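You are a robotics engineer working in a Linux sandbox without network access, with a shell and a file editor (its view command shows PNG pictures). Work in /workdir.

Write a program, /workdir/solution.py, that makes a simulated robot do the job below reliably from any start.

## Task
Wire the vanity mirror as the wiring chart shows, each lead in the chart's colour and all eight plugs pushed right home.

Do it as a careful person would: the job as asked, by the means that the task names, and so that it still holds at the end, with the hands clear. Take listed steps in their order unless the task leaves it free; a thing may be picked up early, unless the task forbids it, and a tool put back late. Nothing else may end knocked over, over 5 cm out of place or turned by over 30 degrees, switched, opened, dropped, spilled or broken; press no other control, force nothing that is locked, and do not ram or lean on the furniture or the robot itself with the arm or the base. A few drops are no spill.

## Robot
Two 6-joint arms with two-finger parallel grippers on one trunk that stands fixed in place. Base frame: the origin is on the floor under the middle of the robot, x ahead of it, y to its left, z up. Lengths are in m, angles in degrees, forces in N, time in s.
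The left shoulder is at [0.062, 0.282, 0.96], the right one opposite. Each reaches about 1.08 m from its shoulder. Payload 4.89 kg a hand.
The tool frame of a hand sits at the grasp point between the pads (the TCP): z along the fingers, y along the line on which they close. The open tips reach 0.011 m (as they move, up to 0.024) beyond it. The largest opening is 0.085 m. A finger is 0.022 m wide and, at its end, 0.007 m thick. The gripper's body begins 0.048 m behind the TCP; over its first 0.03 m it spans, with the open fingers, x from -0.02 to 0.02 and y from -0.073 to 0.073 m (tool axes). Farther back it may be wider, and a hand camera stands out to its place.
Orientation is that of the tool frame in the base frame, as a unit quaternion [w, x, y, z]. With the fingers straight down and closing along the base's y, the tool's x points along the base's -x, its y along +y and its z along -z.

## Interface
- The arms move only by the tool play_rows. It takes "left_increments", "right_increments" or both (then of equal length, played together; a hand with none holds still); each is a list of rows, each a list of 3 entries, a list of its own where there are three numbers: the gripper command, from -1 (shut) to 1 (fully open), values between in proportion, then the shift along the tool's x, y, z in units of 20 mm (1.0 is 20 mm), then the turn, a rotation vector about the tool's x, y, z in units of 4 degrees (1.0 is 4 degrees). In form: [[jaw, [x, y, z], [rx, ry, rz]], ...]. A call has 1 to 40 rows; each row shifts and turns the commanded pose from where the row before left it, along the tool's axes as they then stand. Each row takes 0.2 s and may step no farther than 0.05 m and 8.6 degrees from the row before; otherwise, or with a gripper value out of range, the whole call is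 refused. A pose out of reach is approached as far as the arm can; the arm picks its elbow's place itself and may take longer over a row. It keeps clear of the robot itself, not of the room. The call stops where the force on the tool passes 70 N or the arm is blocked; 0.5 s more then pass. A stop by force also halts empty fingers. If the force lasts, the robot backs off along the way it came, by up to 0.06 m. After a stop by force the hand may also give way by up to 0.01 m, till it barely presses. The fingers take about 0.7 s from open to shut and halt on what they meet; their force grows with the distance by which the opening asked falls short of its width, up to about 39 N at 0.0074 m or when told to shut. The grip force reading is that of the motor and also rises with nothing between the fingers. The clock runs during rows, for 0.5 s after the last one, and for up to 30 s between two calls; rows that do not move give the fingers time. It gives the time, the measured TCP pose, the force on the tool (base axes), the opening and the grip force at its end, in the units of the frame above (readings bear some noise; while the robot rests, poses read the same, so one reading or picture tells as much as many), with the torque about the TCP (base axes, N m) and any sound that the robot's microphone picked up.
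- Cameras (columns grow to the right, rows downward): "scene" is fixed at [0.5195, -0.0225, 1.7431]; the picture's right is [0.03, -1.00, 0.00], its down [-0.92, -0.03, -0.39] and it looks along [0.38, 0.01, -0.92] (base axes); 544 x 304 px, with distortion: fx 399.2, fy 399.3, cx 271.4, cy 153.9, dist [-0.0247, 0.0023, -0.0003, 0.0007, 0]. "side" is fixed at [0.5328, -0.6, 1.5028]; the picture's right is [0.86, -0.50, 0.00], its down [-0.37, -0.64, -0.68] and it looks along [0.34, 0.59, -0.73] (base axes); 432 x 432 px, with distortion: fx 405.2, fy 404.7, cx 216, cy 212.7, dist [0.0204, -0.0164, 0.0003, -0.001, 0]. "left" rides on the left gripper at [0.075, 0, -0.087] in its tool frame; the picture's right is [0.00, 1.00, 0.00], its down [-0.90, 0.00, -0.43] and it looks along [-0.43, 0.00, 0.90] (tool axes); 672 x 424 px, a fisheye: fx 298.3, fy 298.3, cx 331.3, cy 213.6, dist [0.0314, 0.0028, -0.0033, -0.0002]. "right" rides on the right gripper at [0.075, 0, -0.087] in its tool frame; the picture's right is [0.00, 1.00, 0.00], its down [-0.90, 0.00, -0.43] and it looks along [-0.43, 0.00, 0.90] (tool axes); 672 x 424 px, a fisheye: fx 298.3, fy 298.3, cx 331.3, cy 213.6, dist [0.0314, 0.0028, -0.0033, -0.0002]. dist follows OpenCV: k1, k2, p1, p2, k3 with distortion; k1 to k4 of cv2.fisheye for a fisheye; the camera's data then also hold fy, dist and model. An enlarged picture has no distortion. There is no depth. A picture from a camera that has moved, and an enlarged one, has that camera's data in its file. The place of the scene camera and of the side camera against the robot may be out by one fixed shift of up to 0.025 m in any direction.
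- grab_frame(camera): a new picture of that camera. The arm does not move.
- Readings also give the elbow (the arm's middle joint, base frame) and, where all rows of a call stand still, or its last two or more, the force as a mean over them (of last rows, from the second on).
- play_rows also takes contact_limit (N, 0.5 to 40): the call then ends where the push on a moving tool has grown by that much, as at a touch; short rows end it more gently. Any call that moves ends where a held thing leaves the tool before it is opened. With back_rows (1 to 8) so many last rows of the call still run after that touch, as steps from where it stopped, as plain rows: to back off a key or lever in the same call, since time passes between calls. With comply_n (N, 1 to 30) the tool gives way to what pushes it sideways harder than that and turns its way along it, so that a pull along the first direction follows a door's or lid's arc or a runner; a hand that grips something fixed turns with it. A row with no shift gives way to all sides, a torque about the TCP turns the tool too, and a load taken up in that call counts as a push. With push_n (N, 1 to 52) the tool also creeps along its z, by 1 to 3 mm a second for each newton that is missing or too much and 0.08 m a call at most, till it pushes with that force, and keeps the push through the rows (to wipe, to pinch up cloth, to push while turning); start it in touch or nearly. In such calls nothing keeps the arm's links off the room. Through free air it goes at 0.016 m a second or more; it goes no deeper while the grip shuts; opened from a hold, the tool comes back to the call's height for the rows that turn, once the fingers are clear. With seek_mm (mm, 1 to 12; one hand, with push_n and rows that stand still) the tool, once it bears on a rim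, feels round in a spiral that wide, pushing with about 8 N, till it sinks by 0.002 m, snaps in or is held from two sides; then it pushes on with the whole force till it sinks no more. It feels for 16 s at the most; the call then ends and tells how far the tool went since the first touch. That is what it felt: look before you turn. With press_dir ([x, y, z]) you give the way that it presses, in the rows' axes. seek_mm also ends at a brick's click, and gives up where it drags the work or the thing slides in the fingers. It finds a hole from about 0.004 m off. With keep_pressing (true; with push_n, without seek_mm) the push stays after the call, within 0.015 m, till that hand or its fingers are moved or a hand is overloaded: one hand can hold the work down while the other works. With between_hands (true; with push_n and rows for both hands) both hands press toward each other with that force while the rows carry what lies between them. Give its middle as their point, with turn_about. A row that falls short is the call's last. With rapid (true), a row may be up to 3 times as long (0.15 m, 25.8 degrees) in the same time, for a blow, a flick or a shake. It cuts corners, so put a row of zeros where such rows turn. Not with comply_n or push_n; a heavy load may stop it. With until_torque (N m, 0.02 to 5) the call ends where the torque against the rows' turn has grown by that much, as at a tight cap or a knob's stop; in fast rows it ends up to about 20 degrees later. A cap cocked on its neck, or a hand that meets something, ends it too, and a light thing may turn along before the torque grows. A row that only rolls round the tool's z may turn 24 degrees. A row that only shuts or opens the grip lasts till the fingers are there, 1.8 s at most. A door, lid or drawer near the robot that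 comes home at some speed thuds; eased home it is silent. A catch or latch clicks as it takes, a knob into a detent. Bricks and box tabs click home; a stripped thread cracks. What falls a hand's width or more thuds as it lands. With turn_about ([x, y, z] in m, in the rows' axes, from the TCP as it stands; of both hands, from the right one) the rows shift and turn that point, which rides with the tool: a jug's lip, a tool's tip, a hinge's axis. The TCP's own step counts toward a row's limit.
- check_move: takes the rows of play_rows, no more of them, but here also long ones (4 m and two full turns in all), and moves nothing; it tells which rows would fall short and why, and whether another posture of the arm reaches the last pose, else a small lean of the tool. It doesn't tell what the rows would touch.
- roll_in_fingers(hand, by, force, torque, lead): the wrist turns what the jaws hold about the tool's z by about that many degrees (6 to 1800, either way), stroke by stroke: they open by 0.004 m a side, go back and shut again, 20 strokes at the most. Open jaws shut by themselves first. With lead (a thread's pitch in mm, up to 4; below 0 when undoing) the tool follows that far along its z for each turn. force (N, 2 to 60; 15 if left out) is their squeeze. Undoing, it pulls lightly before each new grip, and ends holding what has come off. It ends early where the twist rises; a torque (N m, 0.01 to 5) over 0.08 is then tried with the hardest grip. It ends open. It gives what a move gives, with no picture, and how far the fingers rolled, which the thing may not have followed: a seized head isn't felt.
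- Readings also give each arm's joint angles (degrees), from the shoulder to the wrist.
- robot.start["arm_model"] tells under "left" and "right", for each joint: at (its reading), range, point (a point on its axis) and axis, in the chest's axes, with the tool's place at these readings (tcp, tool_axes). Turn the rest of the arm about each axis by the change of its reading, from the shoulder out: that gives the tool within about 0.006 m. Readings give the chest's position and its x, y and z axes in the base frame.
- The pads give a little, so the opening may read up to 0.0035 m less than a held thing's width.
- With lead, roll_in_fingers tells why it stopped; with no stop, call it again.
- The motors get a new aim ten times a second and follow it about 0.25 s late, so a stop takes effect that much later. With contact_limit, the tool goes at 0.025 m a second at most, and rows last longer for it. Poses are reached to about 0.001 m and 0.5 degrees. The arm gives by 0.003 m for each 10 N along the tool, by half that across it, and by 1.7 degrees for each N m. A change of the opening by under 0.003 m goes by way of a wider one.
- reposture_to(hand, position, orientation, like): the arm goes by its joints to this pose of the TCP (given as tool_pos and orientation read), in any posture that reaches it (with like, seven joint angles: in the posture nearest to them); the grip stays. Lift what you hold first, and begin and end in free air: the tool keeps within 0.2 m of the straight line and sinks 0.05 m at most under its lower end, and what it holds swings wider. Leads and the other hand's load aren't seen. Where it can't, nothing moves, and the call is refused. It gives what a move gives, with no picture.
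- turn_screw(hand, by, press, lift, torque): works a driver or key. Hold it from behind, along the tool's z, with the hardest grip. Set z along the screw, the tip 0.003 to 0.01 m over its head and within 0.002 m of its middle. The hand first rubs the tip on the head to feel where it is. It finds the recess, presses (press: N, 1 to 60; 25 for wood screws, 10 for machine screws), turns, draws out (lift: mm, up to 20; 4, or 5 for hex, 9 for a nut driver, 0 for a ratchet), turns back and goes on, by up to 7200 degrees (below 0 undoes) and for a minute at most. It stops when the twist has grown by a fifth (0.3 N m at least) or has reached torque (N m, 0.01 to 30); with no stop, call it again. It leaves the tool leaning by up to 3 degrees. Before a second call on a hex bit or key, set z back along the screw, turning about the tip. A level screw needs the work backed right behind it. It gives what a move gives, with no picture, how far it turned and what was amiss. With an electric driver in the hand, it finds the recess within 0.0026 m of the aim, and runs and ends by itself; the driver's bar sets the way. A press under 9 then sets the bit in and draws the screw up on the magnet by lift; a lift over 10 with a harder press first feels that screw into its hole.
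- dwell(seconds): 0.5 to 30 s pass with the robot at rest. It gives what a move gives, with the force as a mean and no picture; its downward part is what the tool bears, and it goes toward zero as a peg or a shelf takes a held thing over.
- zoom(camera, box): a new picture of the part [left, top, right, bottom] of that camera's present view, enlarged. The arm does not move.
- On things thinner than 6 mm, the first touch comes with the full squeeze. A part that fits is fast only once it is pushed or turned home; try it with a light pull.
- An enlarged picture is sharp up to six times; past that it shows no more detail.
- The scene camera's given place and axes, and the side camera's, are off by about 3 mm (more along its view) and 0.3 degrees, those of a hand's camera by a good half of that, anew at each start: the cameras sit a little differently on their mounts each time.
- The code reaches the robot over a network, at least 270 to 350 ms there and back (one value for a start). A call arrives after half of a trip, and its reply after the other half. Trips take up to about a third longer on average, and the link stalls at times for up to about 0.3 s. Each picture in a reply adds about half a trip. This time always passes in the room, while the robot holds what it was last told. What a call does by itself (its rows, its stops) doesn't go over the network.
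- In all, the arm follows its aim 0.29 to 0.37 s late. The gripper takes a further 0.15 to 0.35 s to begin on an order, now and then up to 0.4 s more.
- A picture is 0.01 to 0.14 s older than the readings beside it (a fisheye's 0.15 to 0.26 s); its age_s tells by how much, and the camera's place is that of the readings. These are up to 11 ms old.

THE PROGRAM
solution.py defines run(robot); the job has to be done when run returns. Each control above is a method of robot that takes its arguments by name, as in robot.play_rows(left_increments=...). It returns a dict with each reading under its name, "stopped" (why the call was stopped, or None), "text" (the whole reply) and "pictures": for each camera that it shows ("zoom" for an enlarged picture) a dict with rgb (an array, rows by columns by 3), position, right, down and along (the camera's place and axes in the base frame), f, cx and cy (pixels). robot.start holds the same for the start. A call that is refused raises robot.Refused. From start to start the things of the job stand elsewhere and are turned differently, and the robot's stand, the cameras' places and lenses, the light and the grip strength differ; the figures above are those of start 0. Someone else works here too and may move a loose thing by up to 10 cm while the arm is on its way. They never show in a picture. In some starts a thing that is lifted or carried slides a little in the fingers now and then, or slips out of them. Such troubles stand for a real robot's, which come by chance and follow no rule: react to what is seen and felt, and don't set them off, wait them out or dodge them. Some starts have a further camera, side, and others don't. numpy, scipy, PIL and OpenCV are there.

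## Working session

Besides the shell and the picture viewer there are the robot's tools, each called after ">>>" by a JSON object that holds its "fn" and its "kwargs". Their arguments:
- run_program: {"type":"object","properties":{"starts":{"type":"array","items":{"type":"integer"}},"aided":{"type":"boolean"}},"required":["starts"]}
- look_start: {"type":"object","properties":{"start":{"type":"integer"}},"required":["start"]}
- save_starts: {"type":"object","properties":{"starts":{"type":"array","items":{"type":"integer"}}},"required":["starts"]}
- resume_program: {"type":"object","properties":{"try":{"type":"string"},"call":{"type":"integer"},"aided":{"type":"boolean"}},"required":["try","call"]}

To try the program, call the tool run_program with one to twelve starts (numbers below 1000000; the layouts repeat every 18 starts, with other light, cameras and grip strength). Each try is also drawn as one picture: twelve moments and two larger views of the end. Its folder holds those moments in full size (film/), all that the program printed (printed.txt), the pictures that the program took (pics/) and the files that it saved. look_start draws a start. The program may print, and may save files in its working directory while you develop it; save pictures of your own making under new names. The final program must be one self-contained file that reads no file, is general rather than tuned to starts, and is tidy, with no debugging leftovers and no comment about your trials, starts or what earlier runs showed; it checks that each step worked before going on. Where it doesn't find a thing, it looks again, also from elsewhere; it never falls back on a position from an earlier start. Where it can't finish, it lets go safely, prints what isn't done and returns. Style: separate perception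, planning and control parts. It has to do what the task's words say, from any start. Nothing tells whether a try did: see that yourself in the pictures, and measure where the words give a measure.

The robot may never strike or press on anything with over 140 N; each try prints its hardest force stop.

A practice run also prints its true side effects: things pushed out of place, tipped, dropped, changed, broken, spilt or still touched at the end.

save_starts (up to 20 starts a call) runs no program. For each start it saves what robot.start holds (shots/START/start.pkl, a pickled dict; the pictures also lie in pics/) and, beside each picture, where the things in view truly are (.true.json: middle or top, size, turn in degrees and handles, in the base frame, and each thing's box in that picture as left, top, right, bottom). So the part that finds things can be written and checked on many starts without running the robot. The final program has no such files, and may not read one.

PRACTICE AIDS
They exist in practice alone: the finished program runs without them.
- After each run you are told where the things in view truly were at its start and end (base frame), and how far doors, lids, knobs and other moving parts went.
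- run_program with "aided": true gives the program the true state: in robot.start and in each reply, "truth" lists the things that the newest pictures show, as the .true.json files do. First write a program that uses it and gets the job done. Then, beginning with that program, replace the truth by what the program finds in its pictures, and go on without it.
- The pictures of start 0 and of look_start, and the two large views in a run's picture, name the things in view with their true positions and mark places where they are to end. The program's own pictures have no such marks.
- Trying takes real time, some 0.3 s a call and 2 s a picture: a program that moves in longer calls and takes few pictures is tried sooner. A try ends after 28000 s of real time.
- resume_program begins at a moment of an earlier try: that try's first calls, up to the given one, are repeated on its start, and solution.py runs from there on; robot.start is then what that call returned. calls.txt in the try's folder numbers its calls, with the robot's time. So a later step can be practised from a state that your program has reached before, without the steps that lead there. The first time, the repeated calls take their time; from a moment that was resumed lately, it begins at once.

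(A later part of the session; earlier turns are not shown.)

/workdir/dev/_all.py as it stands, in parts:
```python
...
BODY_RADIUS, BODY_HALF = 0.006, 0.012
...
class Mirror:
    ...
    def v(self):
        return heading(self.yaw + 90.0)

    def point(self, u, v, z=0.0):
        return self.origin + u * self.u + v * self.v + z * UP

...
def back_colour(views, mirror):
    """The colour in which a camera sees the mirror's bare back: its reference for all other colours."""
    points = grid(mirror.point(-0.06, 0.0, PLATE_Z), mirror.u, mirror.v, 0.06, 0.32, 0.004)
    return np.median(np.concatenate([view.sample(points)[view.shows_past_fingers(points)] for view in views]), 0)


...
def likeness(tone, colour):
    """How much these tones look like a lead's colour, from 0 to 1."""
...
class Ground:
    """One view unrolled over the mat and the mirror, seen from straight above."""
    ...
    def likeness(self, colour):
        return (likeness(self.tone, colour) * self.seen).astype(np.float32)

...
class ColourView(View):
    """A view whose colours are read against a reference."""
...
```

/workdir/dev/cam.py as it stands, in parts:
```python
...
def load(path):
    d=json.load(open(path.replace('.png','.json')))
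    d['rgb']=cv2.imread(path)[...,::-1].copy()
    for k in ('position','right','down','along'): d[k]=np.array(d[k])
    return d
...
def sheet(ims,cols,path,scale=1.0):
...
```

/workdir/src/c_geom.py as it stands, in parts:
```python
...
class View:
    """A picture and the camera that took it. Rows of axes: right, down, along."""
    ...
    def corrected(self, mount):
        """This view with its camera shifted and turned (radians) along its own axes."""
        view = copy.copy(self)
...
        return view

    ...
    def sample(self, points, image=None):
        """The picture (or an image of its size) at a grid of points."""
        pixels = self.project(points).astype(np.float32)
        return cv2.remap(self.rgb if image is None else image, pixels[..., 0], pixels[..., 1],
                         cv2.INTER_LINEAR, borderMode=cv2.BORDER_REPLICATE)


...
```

```bash
cd /workdir; ls -la . src dev; for f in src/*.py; do echo "#### $f"; cat $f; done
```

```text
.:
total 44
drwxr-xr-x  8 agent agent 4096 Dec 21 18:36 .
drwxr-xr-x 22 root  root  4096 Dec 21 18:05 ..
drwxr-xr-x  2 agent agent 4096 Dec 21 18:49 dev
drwxr-xr-x  2 agent agent 4096 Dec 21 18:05 pics
drwxr-xr-x 20 agent agent 4096 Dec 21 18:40 runs
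drwxr-xr-x 20 agent agent 4096 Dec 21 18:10 shots
-rw-r--r--  1 agent agent 9274 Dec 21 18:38 solution.py
drwxr-xr-x  2 agent agent 4096 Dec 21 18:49 src
drwxr-xr-x  3 agent agent 4096 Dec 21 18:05 start0

dev:
total 2768
drwxr-xr-x 2 agent agent    4096 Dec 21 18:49 .
drwxr-xr-x 8 agent agent    4096 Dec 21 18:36 ..
-rw-r--r-- 1 agent agent   25213 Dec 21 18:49 _all.py
-rw-r--r-- 1 agent agent    2662 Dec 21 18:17 base.py
-rw-r--r-- 1 agent agent    2978 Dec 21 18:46 cal.pkl
-rw-r--r-- 1 agent agent    2134 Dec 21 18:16 cam.py
-rw-r--r-- 1 agent agent    1044 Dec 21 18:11 e1.py
-rw-r--r-- 1 agent agent    1283 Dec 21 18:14 e2.py
-rw-r--r-- 1 agent agent    1187 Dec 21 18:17 e3.py
-rw-r--r-- 1 agent agent     677 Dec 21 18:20 e4.py
-rw-r--r-- 1 agent agent    1292 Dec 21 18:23 e5.py
-rw-r--r-- 1 agent agent     954 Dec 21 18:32 e6.py
-rw-r--r-- 1 agent agent    3532 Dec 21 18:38 e7.py
-rw-r--r-- 1 agent agent     273 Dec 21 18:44 lib.py
-rw-r--r-- 1 agent agent 2030650 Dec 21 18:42 m0.png
-rw-r--r-- 1 agent agent  697169 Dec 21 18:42 m1.png
-rw-r--r-- 1 agent agent     534 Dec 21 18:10 mont.py
-rw-r--r-- 1 agent agent     387 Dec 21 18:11 mont2.py
-rw-r--r-- 1 agent agent     749 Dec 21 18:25 show.py
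-rw-r--r-- 1 agent agent    1879 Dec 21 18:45 t1.py
-rw-r--r-- 1 agent agent    2327 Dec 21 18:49 t2.py

src:
total 44
drwxr-xr-x 2 agent agent  4096 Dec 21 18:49 .
drwxr-xr-x 8 agent agent  4096 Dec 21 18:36 ..
-rw-r--r-- 1 agent agent   443 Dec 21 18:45 a_head.py
-rw-r--r-- 1 agent agent  1302 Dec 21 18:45 b_data.py
-rw-r--r-- 1 agent agent  5629 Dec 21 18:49 c_geom.py
-rw-r--r-- 1 agent agent  7656 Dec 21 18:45 d_mirror.py
-rw-r--r-- 1 agent agent 10183 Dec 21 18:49 e_plug.py
#### src/a_head.py
"""Wire the vanity mirror: four leads, eight barrel plugs.

Parts: data of the product and the hand, geometry, perception (pictures to poses),
planning (poses to grasps and routes), control (routes to motion), and the job.
Lengths are in m and angles in degrees.
"""
import copy
import itertools
from dataclasses import dataclass

import cv2
import numpy as np
from scipy import ndimage, optimize
from scipy.spatial.transform import Rotation

#### src/b_data.py
# ----------------------------------------------------------------------------
# Data of the product and of the hand
# ----------------------------------------------------------------------------

SOCKETS = ("LEFT LAMP", "DRIVER OUT", "SWITCH IN", "SWITCH LAMP L", "SWITCH LAMP R", "SWITCH HEAT",
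           "DEMISTER HEAT", "RIGHT LAMP")           # as they stand on the mirror and the chart, left to right
SWITCH = (2, 3, 4, 5)
SWITCH_SIZE = np.array([0.060, 0.148, 0.040])
SOCKET_RADIUS = 0.0032

# The mirror's frame: origin in the middle of the row of sockets; u into the sockets, v to the left.
SOCKET_V = np.array([0.225, 0.116, 0.054, 0.018, -0.018, -0.054, -0.140, -0.225])
PLATE_U, PLATE_HALF_V, BOX_DEPTH = (-0.130, 0.240), 0.255, 0.060
MAT_Z, PLATE_Z, BOX_Z = -0.0315, -0.0175, 0.0225

# A plug, along its axis from the middle of its body toward the pin.
BODY_RADIUS, BODY_HALF = 0.006, 0.012
PIN_RADIUS, PIN_END, PIN_CHAMFER = 0.00275, 0.022, 0.0013
SLEEVE_RADII, SLEEVE_END = (0.0042, 0.0028), -0.022
CABLE_RADIUS = 0.002

CAMERA_AT = np.array([0.075, 0.0, -0.0874])         # in the tool frame
FULL_OPENING = 0.085
FINGER_HALF_WIDTH, FINGER_TIP = 0.011, 0.0235       # the tips of nearly shut fingers lie so far past the TCP
FINGER_THICKNESS = 0.007
SIDE_OF = {"left": 1, "right": -1}


#### src/c_geom.py
# ----------------------------------------------------------------------------
# Geometry
# ----------------------------------------------------------------------------

UP = np.array([0.0, 0.0, 1.0])


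def unit(v):
    return v / np.linalg.norm(v, axis=-1, keepdims=True)


def ramp(x, zero, one):
    return np.clip((x - zero) / (one - zero), 0.0, 1.0)


def heading(yaw, rise=0.0):
    """Unit vector with this compass angle and elevation."""
    y, r = np.radians([yaw, rise])
    return np.array([np.cos(y) * np.cos(r), np.sin(y) * np.cos(r), np.sin(r)])


def yaw_of(v):
    return float(np.degrees(np.arctan2(v[1], v[0])))


def rise_of(v):
    return float(np.degrees(np.arctan2(v[2], np.hypot(v[0], v[1]))))


def near_angle(angle, reference):
    """The same direction as angle, written within half a turn of reference."""
    return reference + (angle - reference + 180.0) % 360.0 - 180.0


@dataclass
class Pose:
    """A tool pose with a level closing line.

    At pitch 0 the fingers point down and the camera looks toward the heading yaw;
    a positive pitch swings the fingers that way. yaw counts on past half a turn.
    """
    p: np.ndarray
    yaw: float
    pitch: float

    @property
    def R(self):
        along = heading(self.yaw, self.pitch - 90.0)
        closing = heading(self.yaw + 90.0)
        return np.column_stack([np.cross(closing, along), closing, along])

    def shifted(self, by):
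        return Pose(self.p + by, self.yaw, self.pitch)

    def at_height(self, z):
        return Pose(np.array([self.p[0], self.p[1], z]), self.yaw, self.pitch)

    def toward(self, other, share):
        return Pose(self.p + share * (other.p - self.p), self.yaw + share * (other.yaw - self.yaw),
                    self.pitch + share * (other.pitch - self.pitch))


def pose_placing(tool_point, place, yaw, pitch):
    """The pose that brings a point of the tool frame to a place."""
    pose = Pose(np.zeros(3), yaw, pitch)
    return pose.shifted(place - pose.R @ tool_point)


class View:
    """A picture and the camera that took it. Rows of axes: right, down, along."""

    def __init__(self, picture):
        self.rgb = picture["rgb"]
        self.position = np.array(picture["position"], float)
        self.axes = np.array([picture[k] for k in ("right", "down", "along")], float)
        self.focal = np.array([picture["f"], picture.get("fy", picture["f"])], float)
        self.centre = np.array([picture["cx"], picture["cy"]], float)
        self.fisheye = np.array(picture["dist"], float) if picture.get("model") == "fisheye" else None

    def corrected(self, mount):
        """This view with its camera shifted and turned (radians) along its own axes."""
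        view = copy.copy(self)
        view.position = self.position + mount[:3] @ self.axes
        view.axes = Rotation.from_rotvec(mount[3:]).as_matrix().T @ self.axes
        return view

    def local(self, points):
        return (points - self.position) @ self.axes.T

    def pixels(self, local):
        if self.fisheye is None:
            return local[..., :2] / np.maximum(local[..., 2:], 1e-6) * self.focal + self.centre
        radius = np.maximum(np.hypot(local[..., 0], local[..., 1]), 1e-9)
        angle = np.arctan2(radius, local[..., 2])
        bent = angle * np.polyval([*self.fisheye[::-1], 1.0], angle ** 2)
        return local[..., :2] * (bent / radius)[..., None] * self.focal + self.centre

    def project(self, points):
        return self.pixels(self.local(points))

    def rays(self, pixels):
        flat = (np.asarray(pixels, float) - self.centre) / self.focal
        if self.fisheye is not None:
            flat = cv2.fisheye.undistortPoints(flat.reshape(1, -1, 2), np.eye(3), self.fisheye).reshape(flat.shape)
        return unit(np.concatenate([flat, np.ones(flat.shape[:-1] + (1,))], -1) @ self.axes)

    def on_plane(self, pixels, point, normal):
        rays = self.rays(pixels)
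        return self.position + rays * (((point - self.position) @ normal) / (rays @ normal))[..., None]

    def shows(self, points, margin=2.0):
        pixels = self.project(points)
        size = np.array(self.rgb.shape[1::-1])
        return np.all((pixels >= margin) & (pixels <= size - 1 - margin), -1) & (self.local(points)[..., 2] > 0)

    def shows_past_fingers(self, points):
        """Whether the points are in the picture and not behind the open gripper."""
        x, y, z = np.moveaxis(self.local(points), -1, 0)
        return self.shows(points) & ((y < 0.12 * z) | ((np.abs(x) < 0.28 * z) & (y < 0.55 * z)))

    def sample(self, points, image=None):
        """The picture (or an image of its size) at a grid of points."""
        pixels = self.project(points).astype(np.float32)
        return cv2.remap(self.rgb if image is None else image, pixels[..., 0], pixels[..., 1],
                         cv2.INTER_LINEAR, borderMode=cv2.BORDER_REPLICATE)


def grid(centre, across, down, width, height, step):
    """Points of a flat patch, as rows by columns by 3."""
    columns = np.arange(-width / 2, width / 2 + step / 2, step)
    rows = np.arange(-height / 2, height / 2 + step / 2, step)
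    return centre + columns[None, :, None] * across + rows[:, None, None] * down


def triangulate(origins, rays):
    """The point nearest to these rays, and its largest distance from one."""
    origins, rays = np.array(origins), np.array(rays)
    across = np.eye(3) - rays[:, :, None] * rays[:, None, :]
    point = np.linalg.solve(across.sum(0) + 1e-9 * np.eye(3), np.einsum("nij,nj->i", across, origins))
    return point, np.linalg.norm(np.cross(point - origins, rays), axis=1).max()


#### src/d_mirror.py
# ----------------------------------------------------------------------------
# Perception: the mirror and its sockets
# ----------------------------------------------------------------------------

@dataclass
class Mirror:
    origin: np.ndarray
    yaw: float

    @property
    def u(self):
        return heading(self.yaw)

    @property
    def v(self):
        return heading(self.yaw + 90.0)

    def point(self, u, v, z=0.0):
        return self.origin + u * self.u + v * self.v + z * UP

    def local(self, points):
        return (points - self.origin) @ np.column_stack([self.u, self.v, UP])

    def socket(self, index):
        return self.point(0.0, SOCKET_V[index])

    def surface(self, points, margin=0.0):
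        """Height of the mat, the mirror's back or a box under these points, grown by a margin."""
        local = self.local(points)
        u, v = local[..., 0], np.abs(local[..., 1])
        plate = (u > PLATE_U[0] - margin) & (u < PLATE_U[1] + margin) & (v < PLATE_HALF_V + margin)
        boxes = (u > -margin) & (u < BOX_DEPTH + margin) & (v < PLATE_HALF_V - 0.01 + margin)
        return self.origin[2] + np.where(boxes, BOX_Z, np.where(plate, PLATE_Z, MAT_Z))


def blue_patches(view):
    """Convex outlines of the larger strongly blue patches of a picture."""
    r, g, b = np.moveaxis(cv2.GaussianBlur(view.rgb, (0, 0), 0.7).astype(np.float32) + 8.0, -1, 0)
    mask = ((b > 1.55 * r) & (b > 1.2 * g) & (b > 35)).astype(np.uint8)
    mask = cv2.morphologyEx(mask, cv2.MORPH_CLOSE, np.ones((5, 5), np.uint8))
    outlines = cv2.findContours(mask, cv2.RETR_EXTERNAL, cv2.CHAIN_APPROX_NONE)[0]
    hulls = [cv2.convexHull(o)[:, 0].astype(np.float32) for o in outlines if cv2.contourArea(o) > 250]
    return sorted(hulls, key=cv2.contourArea, reverse=True)[:6]


def find_switches(views):
    """Rough mirrors from the blue touch switch in two overviews; the lowest first, as the chart shows one too."""
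    corners = np.array(list(itertools.product((0, 1), (-0.5, 0.5), (-0.5, 0.5)))) * SWITCH_SIZE
    corners[:, 2] += (BOX_Z + PLATE_Z) / 2
    compass = np.array([heading(a)[:2] for a in range(0, 360, 20)]).T

    def misfit(x, hulls):
        box = x[:3] + corners @ Rotation.from_euler("z", x[3]).as_matrix().T
        return np.concatenate([(view.project(box) @ compass).max(0) - (hull @ compass).max(0)
                               for view, hull in zip(views, hulls)])

    found = []
    for hulls in itertools.product(*[blue_patches(view) for view in views]):
        rays = [view.rays((hull.min(0) + hull.max(0)) / 2) for view, hull in zip(views, hulls)]
        middle, miss = triangulate([view.position for view in views], rays)
        if miss > 0.02 or (middle - views[0].position) @ rays[0] < 0.1:
            continue
        fit = optimize.least_squares(misfit, [*middle - [0.03, 0, 0], 0.0], args=(hulls,), loss="soft_l1", x_scale=0.01)
        if np.abs(fit.fun).mean() < 6.0 and abs(fit.x[3]) < 1.0:
            found.append(Mirror(fit.x[:3], float(np.degrees(fit.x[3]))))
    return sorted(found, key=lambda mirror: mirror.origin[2])


def find_holes(view, mirror, v, width, height):
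    """Dark discs of a socket's size on the boxes' fronts around v: (pixel, mirror v, mirror z, score)."""
    step = 0.00025
    points = grid(mirror.point(0.0, v), -mirror.v, -UP, width, height, step)
    value = view.sample(points).max(-1).astype(np.float32)
    light = cv2.GaussianBlur(np.log(value + 12.0), (0, 0), 1.0)
    angles = np.arange(16) * np.pi / 8

    def around(radius):
        return np.array([np.roll(light, (round(radius / step * np.sin(a)), round(radius / step * np.cos(a))), (0, 1))
                         for a in angles])

    inner = around(SOCKET_RADIUS - 0.001)
    rim = np.maximum(around(SOCKET_RADIUS + 0.0004), around(SOCKET_RADIUS + 0.0009))
    score = np.sort(rim - inner, 0)[1] - np.abs(inner - light).mean(0)
    score[~view.shows(points, 14)] = 0
    score[:16], score[-16:], score[:, :16], score[:, -16:] = 0, 0, 0, 0
    peaks = (score > 0.1) & (score == cv2.dilate(score, np.ones((25, 25), np.uint8)))
    holes = []
    for row, column in np.argwhere(peaks):
        x, y = centre_of_disc(light, column, row, SOCKET_RADIUS / step)
        point = points[0, 0] - x * step * mirror.v - y * step * UP
        holes.append((view.project(point), *mirror.local(point)[1:], float(score[row, column])))
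    return sorted(holes, key=lambda hole: -hole[3])


def centre_of_disc(light, x, y, radius):
    """The middle of a dark disc, from where its edge lies all round."""
    angles = np.arange(36)[:, None] * np.pi / 18
    radii = np.linspace(0.65, 1.3, 27) * radius
    basis = np.hstack([np.cos(angles), np.sin(angles), np.ones_like(angles)])
    for _ in range(3):
        profile = ndimage.map_coordinates(light, [y + radii * np.sin(angles), x + radii * np.cos(angles)], order=1)
        weight = np.maximum(np.gradient(profile, axis=1), 0) ** 3 + 1e-12
        dx, dy, _ = np.linalg.lstsq(basis, (weight * radii).sum(1) / weight.sum(1), rcond=None)[0]
        x, y = x + dx, y + dy
    return x, y


def switch_holes(view, mirror):
    """The switch's four sockets, while the mirror is only roughly known: {socket: pixel}."""
    holes = sorted(find_holes(view, mirror, 0.0, 0.16, 0.05)[:9], key=lambda hole: -hole[1])
    best, best_score = {}, 0.0
    for four in itertools.combinations(holes, 4):
        places = np.array([hole[1:3] for hole in four])
        steps = np.diff(places, axis=0)
        even = np.abs(steps - steps.mean(0)).max() < 0.0015
        spaced = np.abs(steps - [SOCKET_V[SWITCH[1]] - SOCKET_V[SWITCH[0]], 0.0]).max() < 0.004
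        score = sum(hole[3] for hole in four)
        if even and spaced and score > best_score:
            best, best_score = {index: hole[0] for index, hole in zip(SWITCH, four)}, score
    return best


def known_holes(view, mirror, indices=range(len(SOCKETS)), within=0.005):
    """Those sockets that are seen about where they are expected: {socket: pixel}."""
    size = 2 * within + 0.009
    found = {index: find_holes(view, mirror, SOCKET_V[index], size, size)
             for index in indices if view.shows(mirror.socket(index))}
    return {index: holes[0][0] for index, holes in found.items() if holes}


def fit_mirror(mirror, sightings, mounts, fit_mounts=True):
    """Fit the mirror, and each camera's seat on its mount, to sightings (hand, view, {socket: pixel}).

    A mount is a shift and a turn along the camera's axes. Returns the mirror, the mounts
    and the typical miss in metres.
    """
    hands = sorted({hand for hand, _, _ in sightings}) if fit_mounts else []
    spread = np.array([0.002] * 3 + [0.003] * 3)

    def unpack(x):
        seats = dict(mounts, **dict(zip(hands, x[4:].reshape(-1, 6))))
        return Mirror(mirror.origin + x[:3], mirror.yaw + float(np.degrees(x[3]))), seats

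    def misses(model, seats):
        result = []
        for hand, view, holes in sightings:
            view = view.corrected(seats[hand])
            for index, pixel in holes.items():
                local = view.local(model.socket(index))
                result.extend((view.pixels(local) - pixel) / view.focal * local[2])
        return np.array(result)

    def residuals(x):
        model, seats = unpack(x)
        return np.concatenate([misses(model, seats) / 0.00015, x[:4] / 0.05, *[seats[hand] / spread for hand in hands]])

    start = np.concatenate([np.zeros(4), *[mounts[hand] for hand in hands]])
    model, seats = unpack(optimize.least_squares(residuals, start, loss="soft_l1", x_scale=0.001).x)
    return model, seats, float(np.median(np.abs(misses(model, seats))))


#### src/e_plug.py
# ----------------------------------------------------------------------------
# Perception: plugs and cables
# ----------------------------------------------------------------------------

@dataclass
class Plug:
    colour: str
    centre: np.ndarray      # of the body
    axis: np.ndarray        # toward the pin
    score: float = 0.0

    @property
    def yaw(self):
        return yaw_of(self.axis)

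    def into_tool(self, pose):
        return Plug(self.colour, (self.centre - pose.p) @ pose.R, self.axis @ pose.R, self.score)

    def out_of_tool(self, pose):
        return Plug(self.colour, pose.p + pose.R @ self.centre, pose.R @ self.axis, self.score)


def back_colour(views, mirror):
    """The colour in which a camera sees the mirror's bare back: its reference for all other colours."""
    points = grid(mirror.point(-0.06, 0.0, PLATE_Z), mirror.u, mirror.v, 0.06, 0.32, 0.004)
    return np.median(np.concatenate([view.sample(points)[view.shows_past_fingers(points)] for view in views]), 0)


def tones(rgb, reference):
    """Lightness, greenness and warmth against the reference colour."""
    r, g, b = np.moveaxis(np.log((rgb.astype(np.float32) + 10) / (reference.astype(np.float32) + 10)), -1, 0)
    return np.stack([(r + g + b) / 3, g - (r + b) / 2, r - b], -1)


def likeness(tone, colour):
    """How much these tones look like a lead's colour, from 0 to 1."""
    light, green, warm = np.moveaxis(tone, -1, 0)
    if colour == "red":
        return ramp(warm, 0.42, 0.62) * ramp(green, -0.08, -0.16)
    if colour == "black":
        return ramp(light, -0.5, -0.75) * ramp(green, 0.16, 0.09) * ramp(np.abs(warm), 0.35, 0.25)
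    return ramp(light, -0.6, -0.35) * ramp(green, 0.15, 0.09) * ramp(warm, 0.3, 0.2) * ramp(warm, 0.025, 0.065)


class Ground:
    """One view unrolled over the mat and the mirror, seen from straight above."""
    STEP = 0.001

    def __init__(self, view, mirror, centre, size, height):
        points = grid(centre, mirror.u, mirror.v, size, size, self.STEP)
        points[..., 2] = mirror.surface(points) + height
        self.mirror, self.points = mirror, points
        self.seen = view.shows_past_fingers(points)
        self.tone = view.sample(points, view.toned(self.STEP * 0.4, centre))

    def likeness(self, colour):
        return (likeness(self.tone, colour) * self.seen).astype(np.float32)

    def read(self, image, points):
        """An image of this patch at these points; 0 outside."""
        cells = (points - self.points[0, 0])[..., :2] @ np.array([self.mirror.v[:2], self.mirror.u[:2]]).T / self.STEP
        return ndimage.map_coordinates(image, np.moveaxis(cells, -1, 0), order=1)


class ColourView(View):
    """A view whose colours are read against a reference."""

    def __init__(self, view, reference):
        self.__dict__.update(view.__dict__)
        self.tone = tones(self.rgb, reference)

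    def toned(self, blur, place):
        """The tones, smoothed over this length at that place."""
        return cv2.GaussianBlur(self.tone, (0, 0), max(0.5, blur * self.focal[0] / max(self.local(place)[2], 0.08)))


def plug_template(yaw):
    """Weights that add up to 1 where a plug of the sought colour lies with this heading."""
    x, y = np.meshgrid(*[np.arange(-34, 35) * Ground.STEP] * 2)
    s = x * np.cos(np.radians(yaw)) + y * np.sin(np.radians(yaw))
    w = np.abs(y * np.cos(np.radians(yaw)) - x * np.sin(np.radians(yaw)))
    parts = [(0.75, (np.abs(s) < 0.011) & (w < 0.005)),
             (0.25, (s < -0.013) & (s > -0.030) & (w < 0.002)),
             (-0.6, (np.abs(s) < 0.012) & (w > 0.008) & (w < 0.012)),
             (-0.25, (s > 0.015) & (s < 0.028) & (w < 0.007) & ((w > 0.004) | (s > 0.024))),
             (-0.25, (s < -0.017) & (s > -0.028) & (w > 0.0055) & (w < 0.009))]
    return sum(weight * part / part.sum() for weight, part in parts).astype(np.float32)


def find_plugs(view, mirror, colour, centre, size):
    """The plugs of a colour that one view shows in a square patch, the clearest first."""
    ground = Ground(view, mirror, centre, size, BODY_RADIUS)
    image = ground.likeness(colour)
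    yaws = np.arange(0, 360, 10)
    match = np.array([cv2.filter2D(image, -1, plug_template(yaw), borderType=cv2.BORDER_CONSTANT) for yaw in yaws])
    best = match.max(0)
    peaks = np.argwhere((best > 0.4) & (best == cv2.dilate(best, np.ones((19, 19), np.uint8))))
    plugs = []
    for row, column in sorted(peaks, key=lambda peak: -best[tuple(peak)])[:8]:
        axis = heading(mirror.yaw + yaws[match[:, row, column].argmax()])
        guesses = [Plug(colour, ground.points[row, column], way * axis) for way in (1, -1)]
        plug = max((fit_plug([view], guess, (0.003, 0.0015, 0.0, 6.0, 0.0), 300) for guess in guesses),
                   key=lambda fitted: fitted.score)
        if plug.score > PLUG_SCORE and all(np.linalg.norm(plug.centre - other.centre) > 0.01 for other in plugs):
            plugs.append(plug)
    return sorted(plugs, key=lambda plug: -plug.score)


PLUG_SCORE = 0.45


def outline_table():
    """Points of a plug's outline: along, across, bulge of an end's rim, normal (along, across), weight."""
    rows = [(s, BODY_RADIUS, 0, 0, 1, 1.0) for s in np.linspace(-0.010, 0.011, 7)]
    rows += [(s, np.interp(s, (SLEEVE_END, -BODY_HALF), SLEEVE_RADII[::-1]), 0, -0.14, 0.99, 0.8)
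             for s in (-0.021, -0.019, -0.017)]
    rows += [(-0.025, CABLE_RADIUS, 0, 0, 1, 0.5)]
    rows += [(BODY_HALF, w, np.sqrt(BODY_RADIUS ** 2 - w ** 2), 1, 0, 1.3) for w in (0.0035, 0.0044, 0.0053)]
    rows += [(-BODY_HALF + 0.0002, w, -np.sqrt(BODY_RADIUS ** 2 - w ** 2), -1, 0, 1.3) for w in (0.0047, 0.0053)]
    rows += [(s, PIN_RADIUS, 0, 0, 1, 0.6) for s in (0.018, 0.020)]
    rows += [(PIN_END, 0.0005, PIN_RADIUS - PIN_CHAMFER, 1, 0, 1.0), (PIN_END - 0.0005, 0.002, 0.001, 0.7, 0.7, 0.6)]
    half = np.array(rows, float)
    return np.vstack([half, half * [1, -1, 1, 1, -1, 1]])


OUTLINE = outline_table()
INSIDE = np.array([(s, w) for s in (-0.008, -0.003, 0.003, 0.008) for w in (-0.004, 0, 0.004)]
                  + [(-0.018, 0), (-0.021, 0), (-0.025, 0), (-0.028, 0)])


def plug_scores(view, tone, colour, centres, axes, reach, pin_shows):
    """How well each pose's outline lies on edges of the picture, with the right colour within."""
    table = OUTLINE if pin_shows else OUTLINE[OUTLINE[:, 0] <= BODY_HALF]
    s, w, bulge, normal_s, normal_w, weight = [column[None, :, None] for column in table.T]
    centres, axes = centres[:, None], axes[:, None]
    sight = unit(centres - view.position)
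    slant = (sight * axes).sum(-1, keepdims=True)
    depth, along = unit(sight - slant * axes), unit(axes - slant * sight)
    across = np.cross(axes, depth)
    points = centres + s * axes + w * across - np.sign(slant) * bulge * depth
    normals = normal_s * along + normal_w * across
    step = view.sample(points + reach * normals, tone) - view.sample(points - reach * normals, tone)
    contrast = np.linalg.norm(step * [1.0, 2.5, 2.0], axis=-1)
    edges = (contrast / (contrast + 0.25)) @ weight.ravel() / weight.sum()
    within = view.sample(centres + INSIDE[:, :1] * axes + INSIDE[:, 1:] * across, tone)
    return edges * (0.4 + 0.6 * likeness(within, colour).mean(1))


def fit_plug(views, guess, spread, samples=700, pin_shows=True, frame=None, trust=0.0):
    """The plug pose that best fits the views, sought by narrowing random trials round a guess.

    spread: how far to seek along the three columns of frame (along the plug, across it and
    up unless given) and in yaw and rise. trust weighs the guess against the pictures.
    """
    side = unit(np.cross(UP, guess.axis))
    over = np.cross(guess.axis, side)
    frame = np.column_stack([guess.axis, side, over]) if frame is None else frame
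    random = np.random.default_rng(0)
    mean, shape = np.zeros(5), np.eye(5)
    for reach in (0.0015, 0.0015, 0.001, 0.001, 0.0007, 0.0007, 0.0005, 0.0005, 0.0005):
        trials = mean + random.standard_normal((samples, 5)) @ shape.T
        trials[0] = mean
        moves = trials * spread
        centres = guess.centre + moves[:, :3] @ frame.T
        axes = unit(guess.axis + np.radians(moves[:, 3:4]) * side + np.radians(moves[:, 4:5]) * over)
        scores = np.mean([plug_scores(view, view.toned(reach / 2, guess.centre), guess.colour, centres, axes, reach,
                                      pin_shows) for view in views], 0)
        order = np.argsort(trust * (trials ** 2).sum(1) - scores)
        elite = trials[order[:samples // 12]]
        mean, shape = elite.mean(0), np.linalg.cholesky(1.5 * np.cov(elite.T) + 1e-4 * np.eye(5))
    return Plug(guess.colour, centres[order[0]], axes[order[0]], float(scores[order[0]]))


def trace_cable(ground, plug):
    """Points along the cable behind a plug, 3 mm apart, across short gaps and as far as it shows."""
    image = ground.likeness(plug.colour)
    point, yaw, path, gap = plug.centre + SLEEVE_END * plug.axis, plug.yaw + 180.0, [], 0
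    turns = np.arange(-30, 31, 3)
    while gap < 6 and len(path) < 110:
        ways = np.array([heading(yaw + turn) for turn in turns])[:, None]
        ahead = point + np.array([0.003, 0.005, 0.007, 0.010])[:, None] * ways
        beside = 0.0045 * np.cross(UP, ways)
        ridge = (ground.read(image, ahead) - 0.5 * ground.read(image, ahead + beside)
                 - 0.5 * ground.read(image, ahead - beside)).mean(1)
        best = np.argmax(ridge - 0.0002 * turns ** 2)
        gap = gap + 1 if ridge[best] < 0.2 else 0
        point, yaw = ahead[best, 0], yaw + 0.7 * turns[best]
        path.append(point)
    path = np.array(path[:len(path) - gap]).reshape(-1, 3)
    path[:, 2] = ground.mirror.surface(path) + CABLE_RADIUS
    return path


def lies_under(ground, plug, other_colour):
    """Whether a cable of the other colour passes over this plug's cable."""
    path = trace_cable(ground, plug)
    if len(path) < 2:
        return False
    fine = np.concatenate([np.linspace(a, b, 3, endpoint=False) for a, b in zip(path, path[1:])])
    covered = ground.read(ground.likeness(other_colour) - ground.likeness(plug.colour), fine)
    return bool((covered > 0.5).sum() >= 2)
```

```bash
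cd /workdir; for f in dev/lib.py dev/t1.py dev/t2.py dev/e7.py dev/show.py; do echo "#### $f"; cat $f; done; ls runs; nproc
```

```text
#### dev/lib.py
import glob,pickle,sys,time
import numpy as np
np.set_printoptions(precision=4, suppress=True, linewidth=220)
_src=''.join(open(f).read() for f in sorted(glob.glob('/workdir/src/*.py')))
open('/workdir/dev/_all.py','w').write(_src)
from _all import *
from cam import sheet
#### dev/t1.py
from lib import *
out={}
for f in sorted(glob.glob('../runs/009*/log.pkl')+glob.glob('../runs/010*/log.pkl')):
    log=pickle.load(open(f,'rb')); t0=time.time()
    ms=find_switches([View(e['pic']) for e in log if e['tag']=='first'])
    m=m0=ms[0]
    mounts={h:np.zeros(6) for h in SIDE_OF}; S=[]; cnt=[]
    for e in log:
        h=e['hand'];v=View(e['pic']);vc=v.corrected(mounts[h])
        if e['tag']=='blue': holes=switch_holes(vc,m)
        elif e['tag'] in('cal','outer'): holes=known_holes(vc,m)
        else: continue
        S.append((h,v,holes)); cnt.append(len(holes))
        m,mounts,err=fit_mirror(m,S,mounts)
    out[f]=(m.origin,m.yaw,mounts)
    print(f.split('/')[2][4:],sum(cnt),'err %.2f'%(err*1000),m.point(0.055,0))
    for h in SIDE_OF:
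        med=lambda v,c,w:np.median(v.sample(grid(c,m.u,m.v,w,w,w/10)).reshape(-1,3),0).astype(int)
        pl=[med(View(e['pic']),m.point(-0.04,0.1*SIDE_OF[h],PLATE_Z),0.02) for e in log if e['hand']==h and e['tag'] in('outer','side')]
        o=[]
        for e in [e for e in log if e['hand']==h and e['tag']=='plug'][1::2]:
            v=View(e['pic']); t=min([t for t in e['truth'] if 'plug' in t['name']],key=lambda t:np.linalg.norm(v.project(np.array(t['centre']))-336))
            c=np.array(t['centre']); o+=[t['name'][:3],med(v,c,0.006),'bg',med(v,c+[0.01,0.018,0],0.01)]
        e=[e for e in log if e['hand']==h and e['tag']=='plug'][0]; r=e['read'];q=r[h+'_orientation'];R=Rotation.from_quat([q[1],q[2],q[3],q[0]]).as_matrix()
        e0=[e for e in log if e['hand']==h and e['tag']=='blue'][0]; r0=e0['read'];q=r0[h+'_orientation'];R0=Rotation.from_quat([q[1],q[2],q[3],q[0]]).as_matrix()
        print('   ',h[0],*pl,*o,np.round((e['pic']['position']-r[h+'_tool_pos']-R@CAMERA_AT)*1000,1),np.round((e0['pic']['position']-r0[h+'_tool_pos']-R0@CAMERA_AT)*1000,1))
pickle.dump(out,open('cal.pkl','wb'))
#### dev/t2.py
from lib import *
cal=pickle.load(open('cal.pkl','rb'))
fs=[];ims=[]
for f,(o,yaw,mounts) in cal.items():
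    log=pickle.load(open(f,'rb')); m=Mirror(o,yaw); name=f.split('/')[2][9:]
    for h,s in SIDE_OF.items():
        ref=back_colour([View(e['pic']) for e in log if e['hand']==h and e['tag'] in('blue','outer')],m)
        cv=lambda e:ColourView(View(e['pic']).corrected(mounts[h]),ref)
        e=[e for e in log if e['hand']==h and e['tag']=='side'][0]; v=cv(e); line=''
        t0=time.time(); C=m.point(0.02,0.39*s); g=Ground(v,m,C,0.52,CABLE_RADIUS); im=v.sample(g.points).copy()
        cols=('black' if s>0 else 'red','white')
        for col,oth in (cols,cols[::-1]):
            ps=find_plugs(v,m,col,C,0.52)
            line+=' | '+col[0]
            for p in ps:
                t=min([t for t in e['truth'] if t['name']==col+' plug'],key=lambda t:np.linalg.norm(t['centre']-p.centre))
                d=np.linalg.norm(t['centre']-p.centre)*1000
                line+=' %.2f(%.0f,%d)'%(p.score,d,(p.yaw-t['yaw'])%180-90)+('*' if d>8 else '')
                px=lambda q:tuple(int(x) for x in m.local(q)[:2]*1000-m.local(g.points[0,0])[:2]*1000)
                cv2.arrowedLine(im,px(p.centre),px(p.centre+0.04*p.axis),(255,255,0),1)
            p=min(ps,key=lambda p:m.local(p.centre)[0]+s*m.local(p.centre)[1])
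            path=trace_cable(g,p); line+=' L%d %s'%(len(path)*3,'UNDER' if lies_under(g,p,oth) else '')
            for q in path[::2]: cv2.circle(im,px(q),1,(0,0,255),-1)
        ims.append(im[110:420])
        es=[e for e in log if e['hand']==h and e['tag']=='plug']
        for a,b in zip(es[::2],es[1::2]):
            va,vb=cv(a),cv(b)
            t=min([t for t in b['truth'] if 'plug' in t['name']],key=lambda t:np.linalg.norm(vb.project(np.array(t['centre']))-336))
            col=t['name'].split()[0]; c=np.array(t['centre'])
            p=find_plugs(vb,m,col,c,0.1)[0]
            p=fit_plug([va,vb],p,(0.002,0.0015,0.005,4,8))
            fs.append([*((p.centre-c)*1000),(p.yaw-t['yaw'])%180-90,rise_of(p.axis),p.score,('white','red','black').index(col)])
        print(name,h[0],line,'%.1fs'%(time.time()-t0))
fs=np.array(fs)
for k in range(3): a=fs[fs[:,6]==k][:,:6]; print(np.round(a.mean(0),2),np.round(a.std(0),2),np.round(a.min(0),2),np.round(a.max(0),2))
sheet(ims,5,'m0.png',0.6)
#### dev/e7.py
def run(robot):
    import pickle
    st={'last':robot.start}
    lens={h:View(robot.start['pictures'][h]) for h in ('left','right')}
    CAM=np.array([0.075,0,-0.087])
    AX=np.array([[0,1,0],[-0.9025,0,-0.4307],[-0.4307,0,0.9025]])
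    log=[]
    def cur(h):
        r=st['last'];q=r[h+'_orientation'];R=Rotation.from_quat([q[1],q[2],q[3],q[0]]).as_matrix()
        j=r[h+'_joint angles'];s=1 if h=='left' else -1
        yaw=near_angle(yaw_of(R[:,1])-90,s*(j[6]-j[0]))
        pitch=np.degrees(np.arctan2(R[:,2]@heading(yaw),-R[2,2]))
        return Pose(np.array(r[h+'_tool_pos']),yaw,pitch),R
    def go(h,t):
        c,R=cur(h);p=c.p
        n=int(max(1,np.ceil(max(np.linalg.norm(t.p-c.p)/0.04,np.hypot(t.yaw-c.yaw,t.pitch-c.pitch)/7.5))))
        rows=[]
        for i in range(1,n+1):
            q=c.toward(t,i/n)
            rows.append([1.0,(R.T@(q.p-p)/0.02).tolist(),(Rotation.from_matrix(R.T@q.R).as_rotvec(degrees=True)/4).tolist()]);p,R=q.p,q.R
        rows+=[[1.0,[0,0,0],[0,0,0]]]*2
        st['last']=r=robot.play_rows(**{h+'_increments':rows})
        e=np.linalg.norm(cur(h)[0].p-t.p)
        if e>0.008 or r['stopped']: print('short',h,t,e,r['stopped'])
    def snap(h,tag,target=None,half=None):
        if target is None: r=robot.grab_frame(camera=h);pic=r['pictures'][h]
        else:
            c,R=cur(h);loc=AX@(R.T@(target-c.p)-CAM);px=lens[h].pixels(loc)
            hp=max(56,298*np.arctan(half/np.linalg.norm(loc)))
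            b=[int(max(0,px[0]-hp)),int(max(0,px[1]-hp/4)),int(min(672,px[0]+hp)),int(min(424,px[1]+hp/4))]
            r=robot.zoom(camera=h,box=b);pic=r['pictures']['zoom']
        log.append(dict(tag=tag,hand=h,pic=pic,truth=r.get('truth'),read={k:v for k,v in st['last'].items() if k not in('pictures','text','truth','arm_model')}))
        return r
    def look(h,tag,target,yaw,pitch,dist,angle,half,side=0):
        tp=CAM+dist*np.array([-np.sin(np.radians(angle)),0,np.cos(np.radians(angle))])+[0,side,0]
        go(h,pose_placing(tp,target,yaw,pitch)); return snap(h,tag,target,half)
    tr=list(robot.start['truth'])
    for h,s in (('right',-1),('left',1)):
        go(h,Pose(np.array([0.66,0.22*s,1.05]),0,25)); tr+=snap(h,'first')['truth']
    m=[t for t in tr if 'mirror' in t['name']]
    if m: M=np.array(m[0]['centre'])
    else:
        w=[t['centre'] for t in tr if t['name']=='white lead'];M=np.array([np.mean([a[0] for a in w]),(max(a[1] for a in w)+min(a[1] for a in w))/2,0]);print('guess',M)
    O=np.array([M[0]-0.055,M[1],0.7745])
    go('right',Pose(np.array([0.5,-0.5,1.05]),0,0))
    for h,s in (('left',1),('right',-1)):
        Y=np.array([0,s,0.])
        look(h,'blue',O+0.02*Y,0,30,0.22,23,0.13)
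        look(h,'outer',O+0.16*Y,0,30,0.22,23,0.13)
        look(h,'cal',O+0.10*Y,-40*s,20,0.19,27,0.09)
        look(h,'cal',O+0.10*Y,0,-5,0.18,42,0.09)
        look(h,'cal',O+0.10*Y,40*s,20,0.19,27,0.09)
        look(h,'cal',O+0.10*Y,0,45,0.22,15,0.09)
        if s==1: look(h,'chart',O+[0.42,-0.03,0.1],0,50,0.5,15,0.24)
        T=O+[0.03,0,-0.0255]+0.39*Y
        go(h,Pose(np.array([O[0]-0.02,O[1]+0.385*s,1.02]),-90*s,0)); r=snap(h,'side',T,0.25)
        for t in [t for t in r['truth'] if 'plug' in t['name'] and t['centre'][0]<O[0] and (t['centre'][1]-O[1])*s>0][:2]:
            c=np.array(t['centre'])
            look(h,'plug',c,-150*s,10,0.17,12,0.05,side=0.07); look(h,'plug',c,-150*s,10,0.17,12,0.05)
        c,_=cur(h); go(h,c.at_height(0.95))
        go(h,Pose(np.array([0.5,0.5*s,1.05]),0,0))
    pickle.dump(log,open('log.pkl','wb'))
#### dev/show.py
import sys
from cam import *
run=sys.argv[1]; size=int(sys.argv[2]); cols=int(sys.argv[3])
fs=[f for f in sorted(glob.glob(f'../runs/{run}*/pics/*.png')) if not f.split('/')[-1].startswith('000')]
if len(sys.argv)>4: fs=eval('fs['+sys.argv[4]+']') if ':' in sys.argv[4] else [f for f in fs if f.split('/')[-1].split('_')[0].lstrip('0') in sys.argv[4].split(',')]
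print([f.split('/')[-1][:-4] for f in fs])
ims=[]
for f in fs:
    c=load(f)
    im=c['rgb'] if c['down'][2]<0 and c['position'][2]>1.3 else c['rgb'][::-1,::-1]
    s=size/max(im.shape[:2]); im=cv2.resize(np.ascontiguousarray(im),None,fx=s,fy=s,interpolation=cv2.INTER_AREA)
    cv2.putText(im,f.split('/')[-1][:-4],(3,14),0,0.45,(255,255,0),1); ims.append(im)
sheet(ims,cols,'m0.png')
002_start3
003_start0
004_start0
005_start0
006_start0
007_start0
008_start0
009_start1
010_start10
010_start11
010_start12
010_start14
010_start15
010_start16
010_start17
010_start3
010_start4
010_start5
2
```

```bash
cd /workdir/dev; cat cam.py; cat > t2d.py <<'E'
from lib import *
cal=pickle.load(open('cal.pkl','rb'))
f,(o,yaw,mounts)=list(cal.items())[0]
log=pickle.load(open(f,'rb')); m=Mirror(o,yaw)
h,s='left',1
ref=back_colour([View(e['pic']) for e in log if e['hand']==h and e['tag'] in('blue','outer')],m); print(ref,o)
e=[e for e in log if e['hand']==h and e['tag']=='side'][0]; v=ColourView(View(e['pic']).corrected(mounts[h]),ref)
print(v.axes,v.focal,v.centre,v.position)
C=m.point(0.02,0.39*s); g=Ground(v,m,C,0.52,BODY_RADIUS)
ims=[v.rgb,v.sample(g.points)]+[np.repeat((g.likeness(c)*255).astype(np.uint8)[...,None],3,-1) for c in('black','white')]
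sheet(ims,2,'m0.png',0.8)
E
python t2d.py
```

```text
import numpy as np, cv2, json, glob
np.set_printoptions(precision=4, suppress=True, linewidth=200)
def load(path):
    d=json.load(open(path.replace('.png','.json')))
    d['rgb']=cv2.imread(path)[...,::-1].copy()
    for k in ('position','right','down','along'): d[k]=np.array(d[k])
    return d
def axes(c): return np.stack([c['right'],c['down'],c['along']])
def project(c,P):
    q=(np.asarray(P,float)-c['position'])@axes(c).T
    fy=c.get('fy',c['f'])
    if c.get('model')=='fisheye':
        r=np.hypot(q[...,0],q[...,1]); th=np.arctan2(r,q[...,2]); k=c['dist']
        td=th*(1+k[0]*th**2+k[1]*th**4+k[2]*th**6+k[3]*th**8); s=td/np.maximum(r,1e-9)
        return np.stack([c['f']*q[...,0]*s+c['cx'],fy*q[...,1]*s+c['cy']],-1)
    x,y=q[...,0]/q[...,2],q[...,1]/q[...,2]
    if c.get('model')=='radial':
        k1,k2,p1,p2,k3=c['dist']; r2=x*x+y*y; g=1+k1*r2+k2*r2**2+k3*r2**3
        x,y=x*g+2*p1*x*y+p2*(r2+2*x*x),y*g+p1*(r2+2*y*y)+2*p2*x*y
    return np.stack([c['f']*x+c['cx'],fy*y+c['cy']],-1)
def ray(c,uv):
    d=np.array([(uv[0]-c['cx'])/c['f'],(uv[1]-c['cy'])/c['f'],1.0])@axes(c)
    return d/np.linalg.norm(d)
def tri(obs):
    A=np.zeros((3,3));b=np.zeros(3)
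    for c,uv in obs:
        d=ray(c,uv);M=np.eye(3)-np.outer(d,d);A+=M;b+=M@c['position']
    P=np.linalg.solve(A,b)
    return P,[np.linalg.norm(np.cross(P-c['position'],ray(c,uv)))*1000 for c,uv in obs]
def warp(c,o,u,v,nu,nv,res):
    U,V=np.meshgrid(np.arange(nu)*res,np.arange(nv)*res)
    P=np.array(o)+U[...,None]*np.array(u)+V[...,None]*np.array(v)
    m=project(c,P).astype(np.float32)
    return cv2.remap(c['rgb'],m[...,0],m[...,1],cv2.INTER_LINEAR)
def sheet(ims,cols,path,scale=1.0):
    ims=[cv2.resize(np.ascontiguousarray(i),None,fx=scale,fy=scale,interpolation=cv2.INTER_AREA) if scale!=1 else i for i in ims]
    h=max(i.shape[0] for i in ims);w=max(i.shape[1] for i in ims)
    rows=(len(ims)+cols-1)//cols
    out=np.zeros((rows*h,cols*w,3),np.uint8)
    for k,i in enumerate(ims):
        if i.ndim==2: i=np.dstack([i]*3)
        out[k//cols*h:k//cols*h+i.shape[0],k%cols*w:k%cols*w+i.shape[1]]=i
    cv2.imwrite(path,out[...,::-1])
[173. 168. 178.] [ 0.7621 -0.029   0.7747]
[[ 1.     -0.0048  0.0069]
 [-0.0073 -0.9034  0.429 ]
 [ 0.0041 -0.429  -0.9034]] [370.9 370.9] [239.7 448.5] [0.7409 0.432  1.1117]
```

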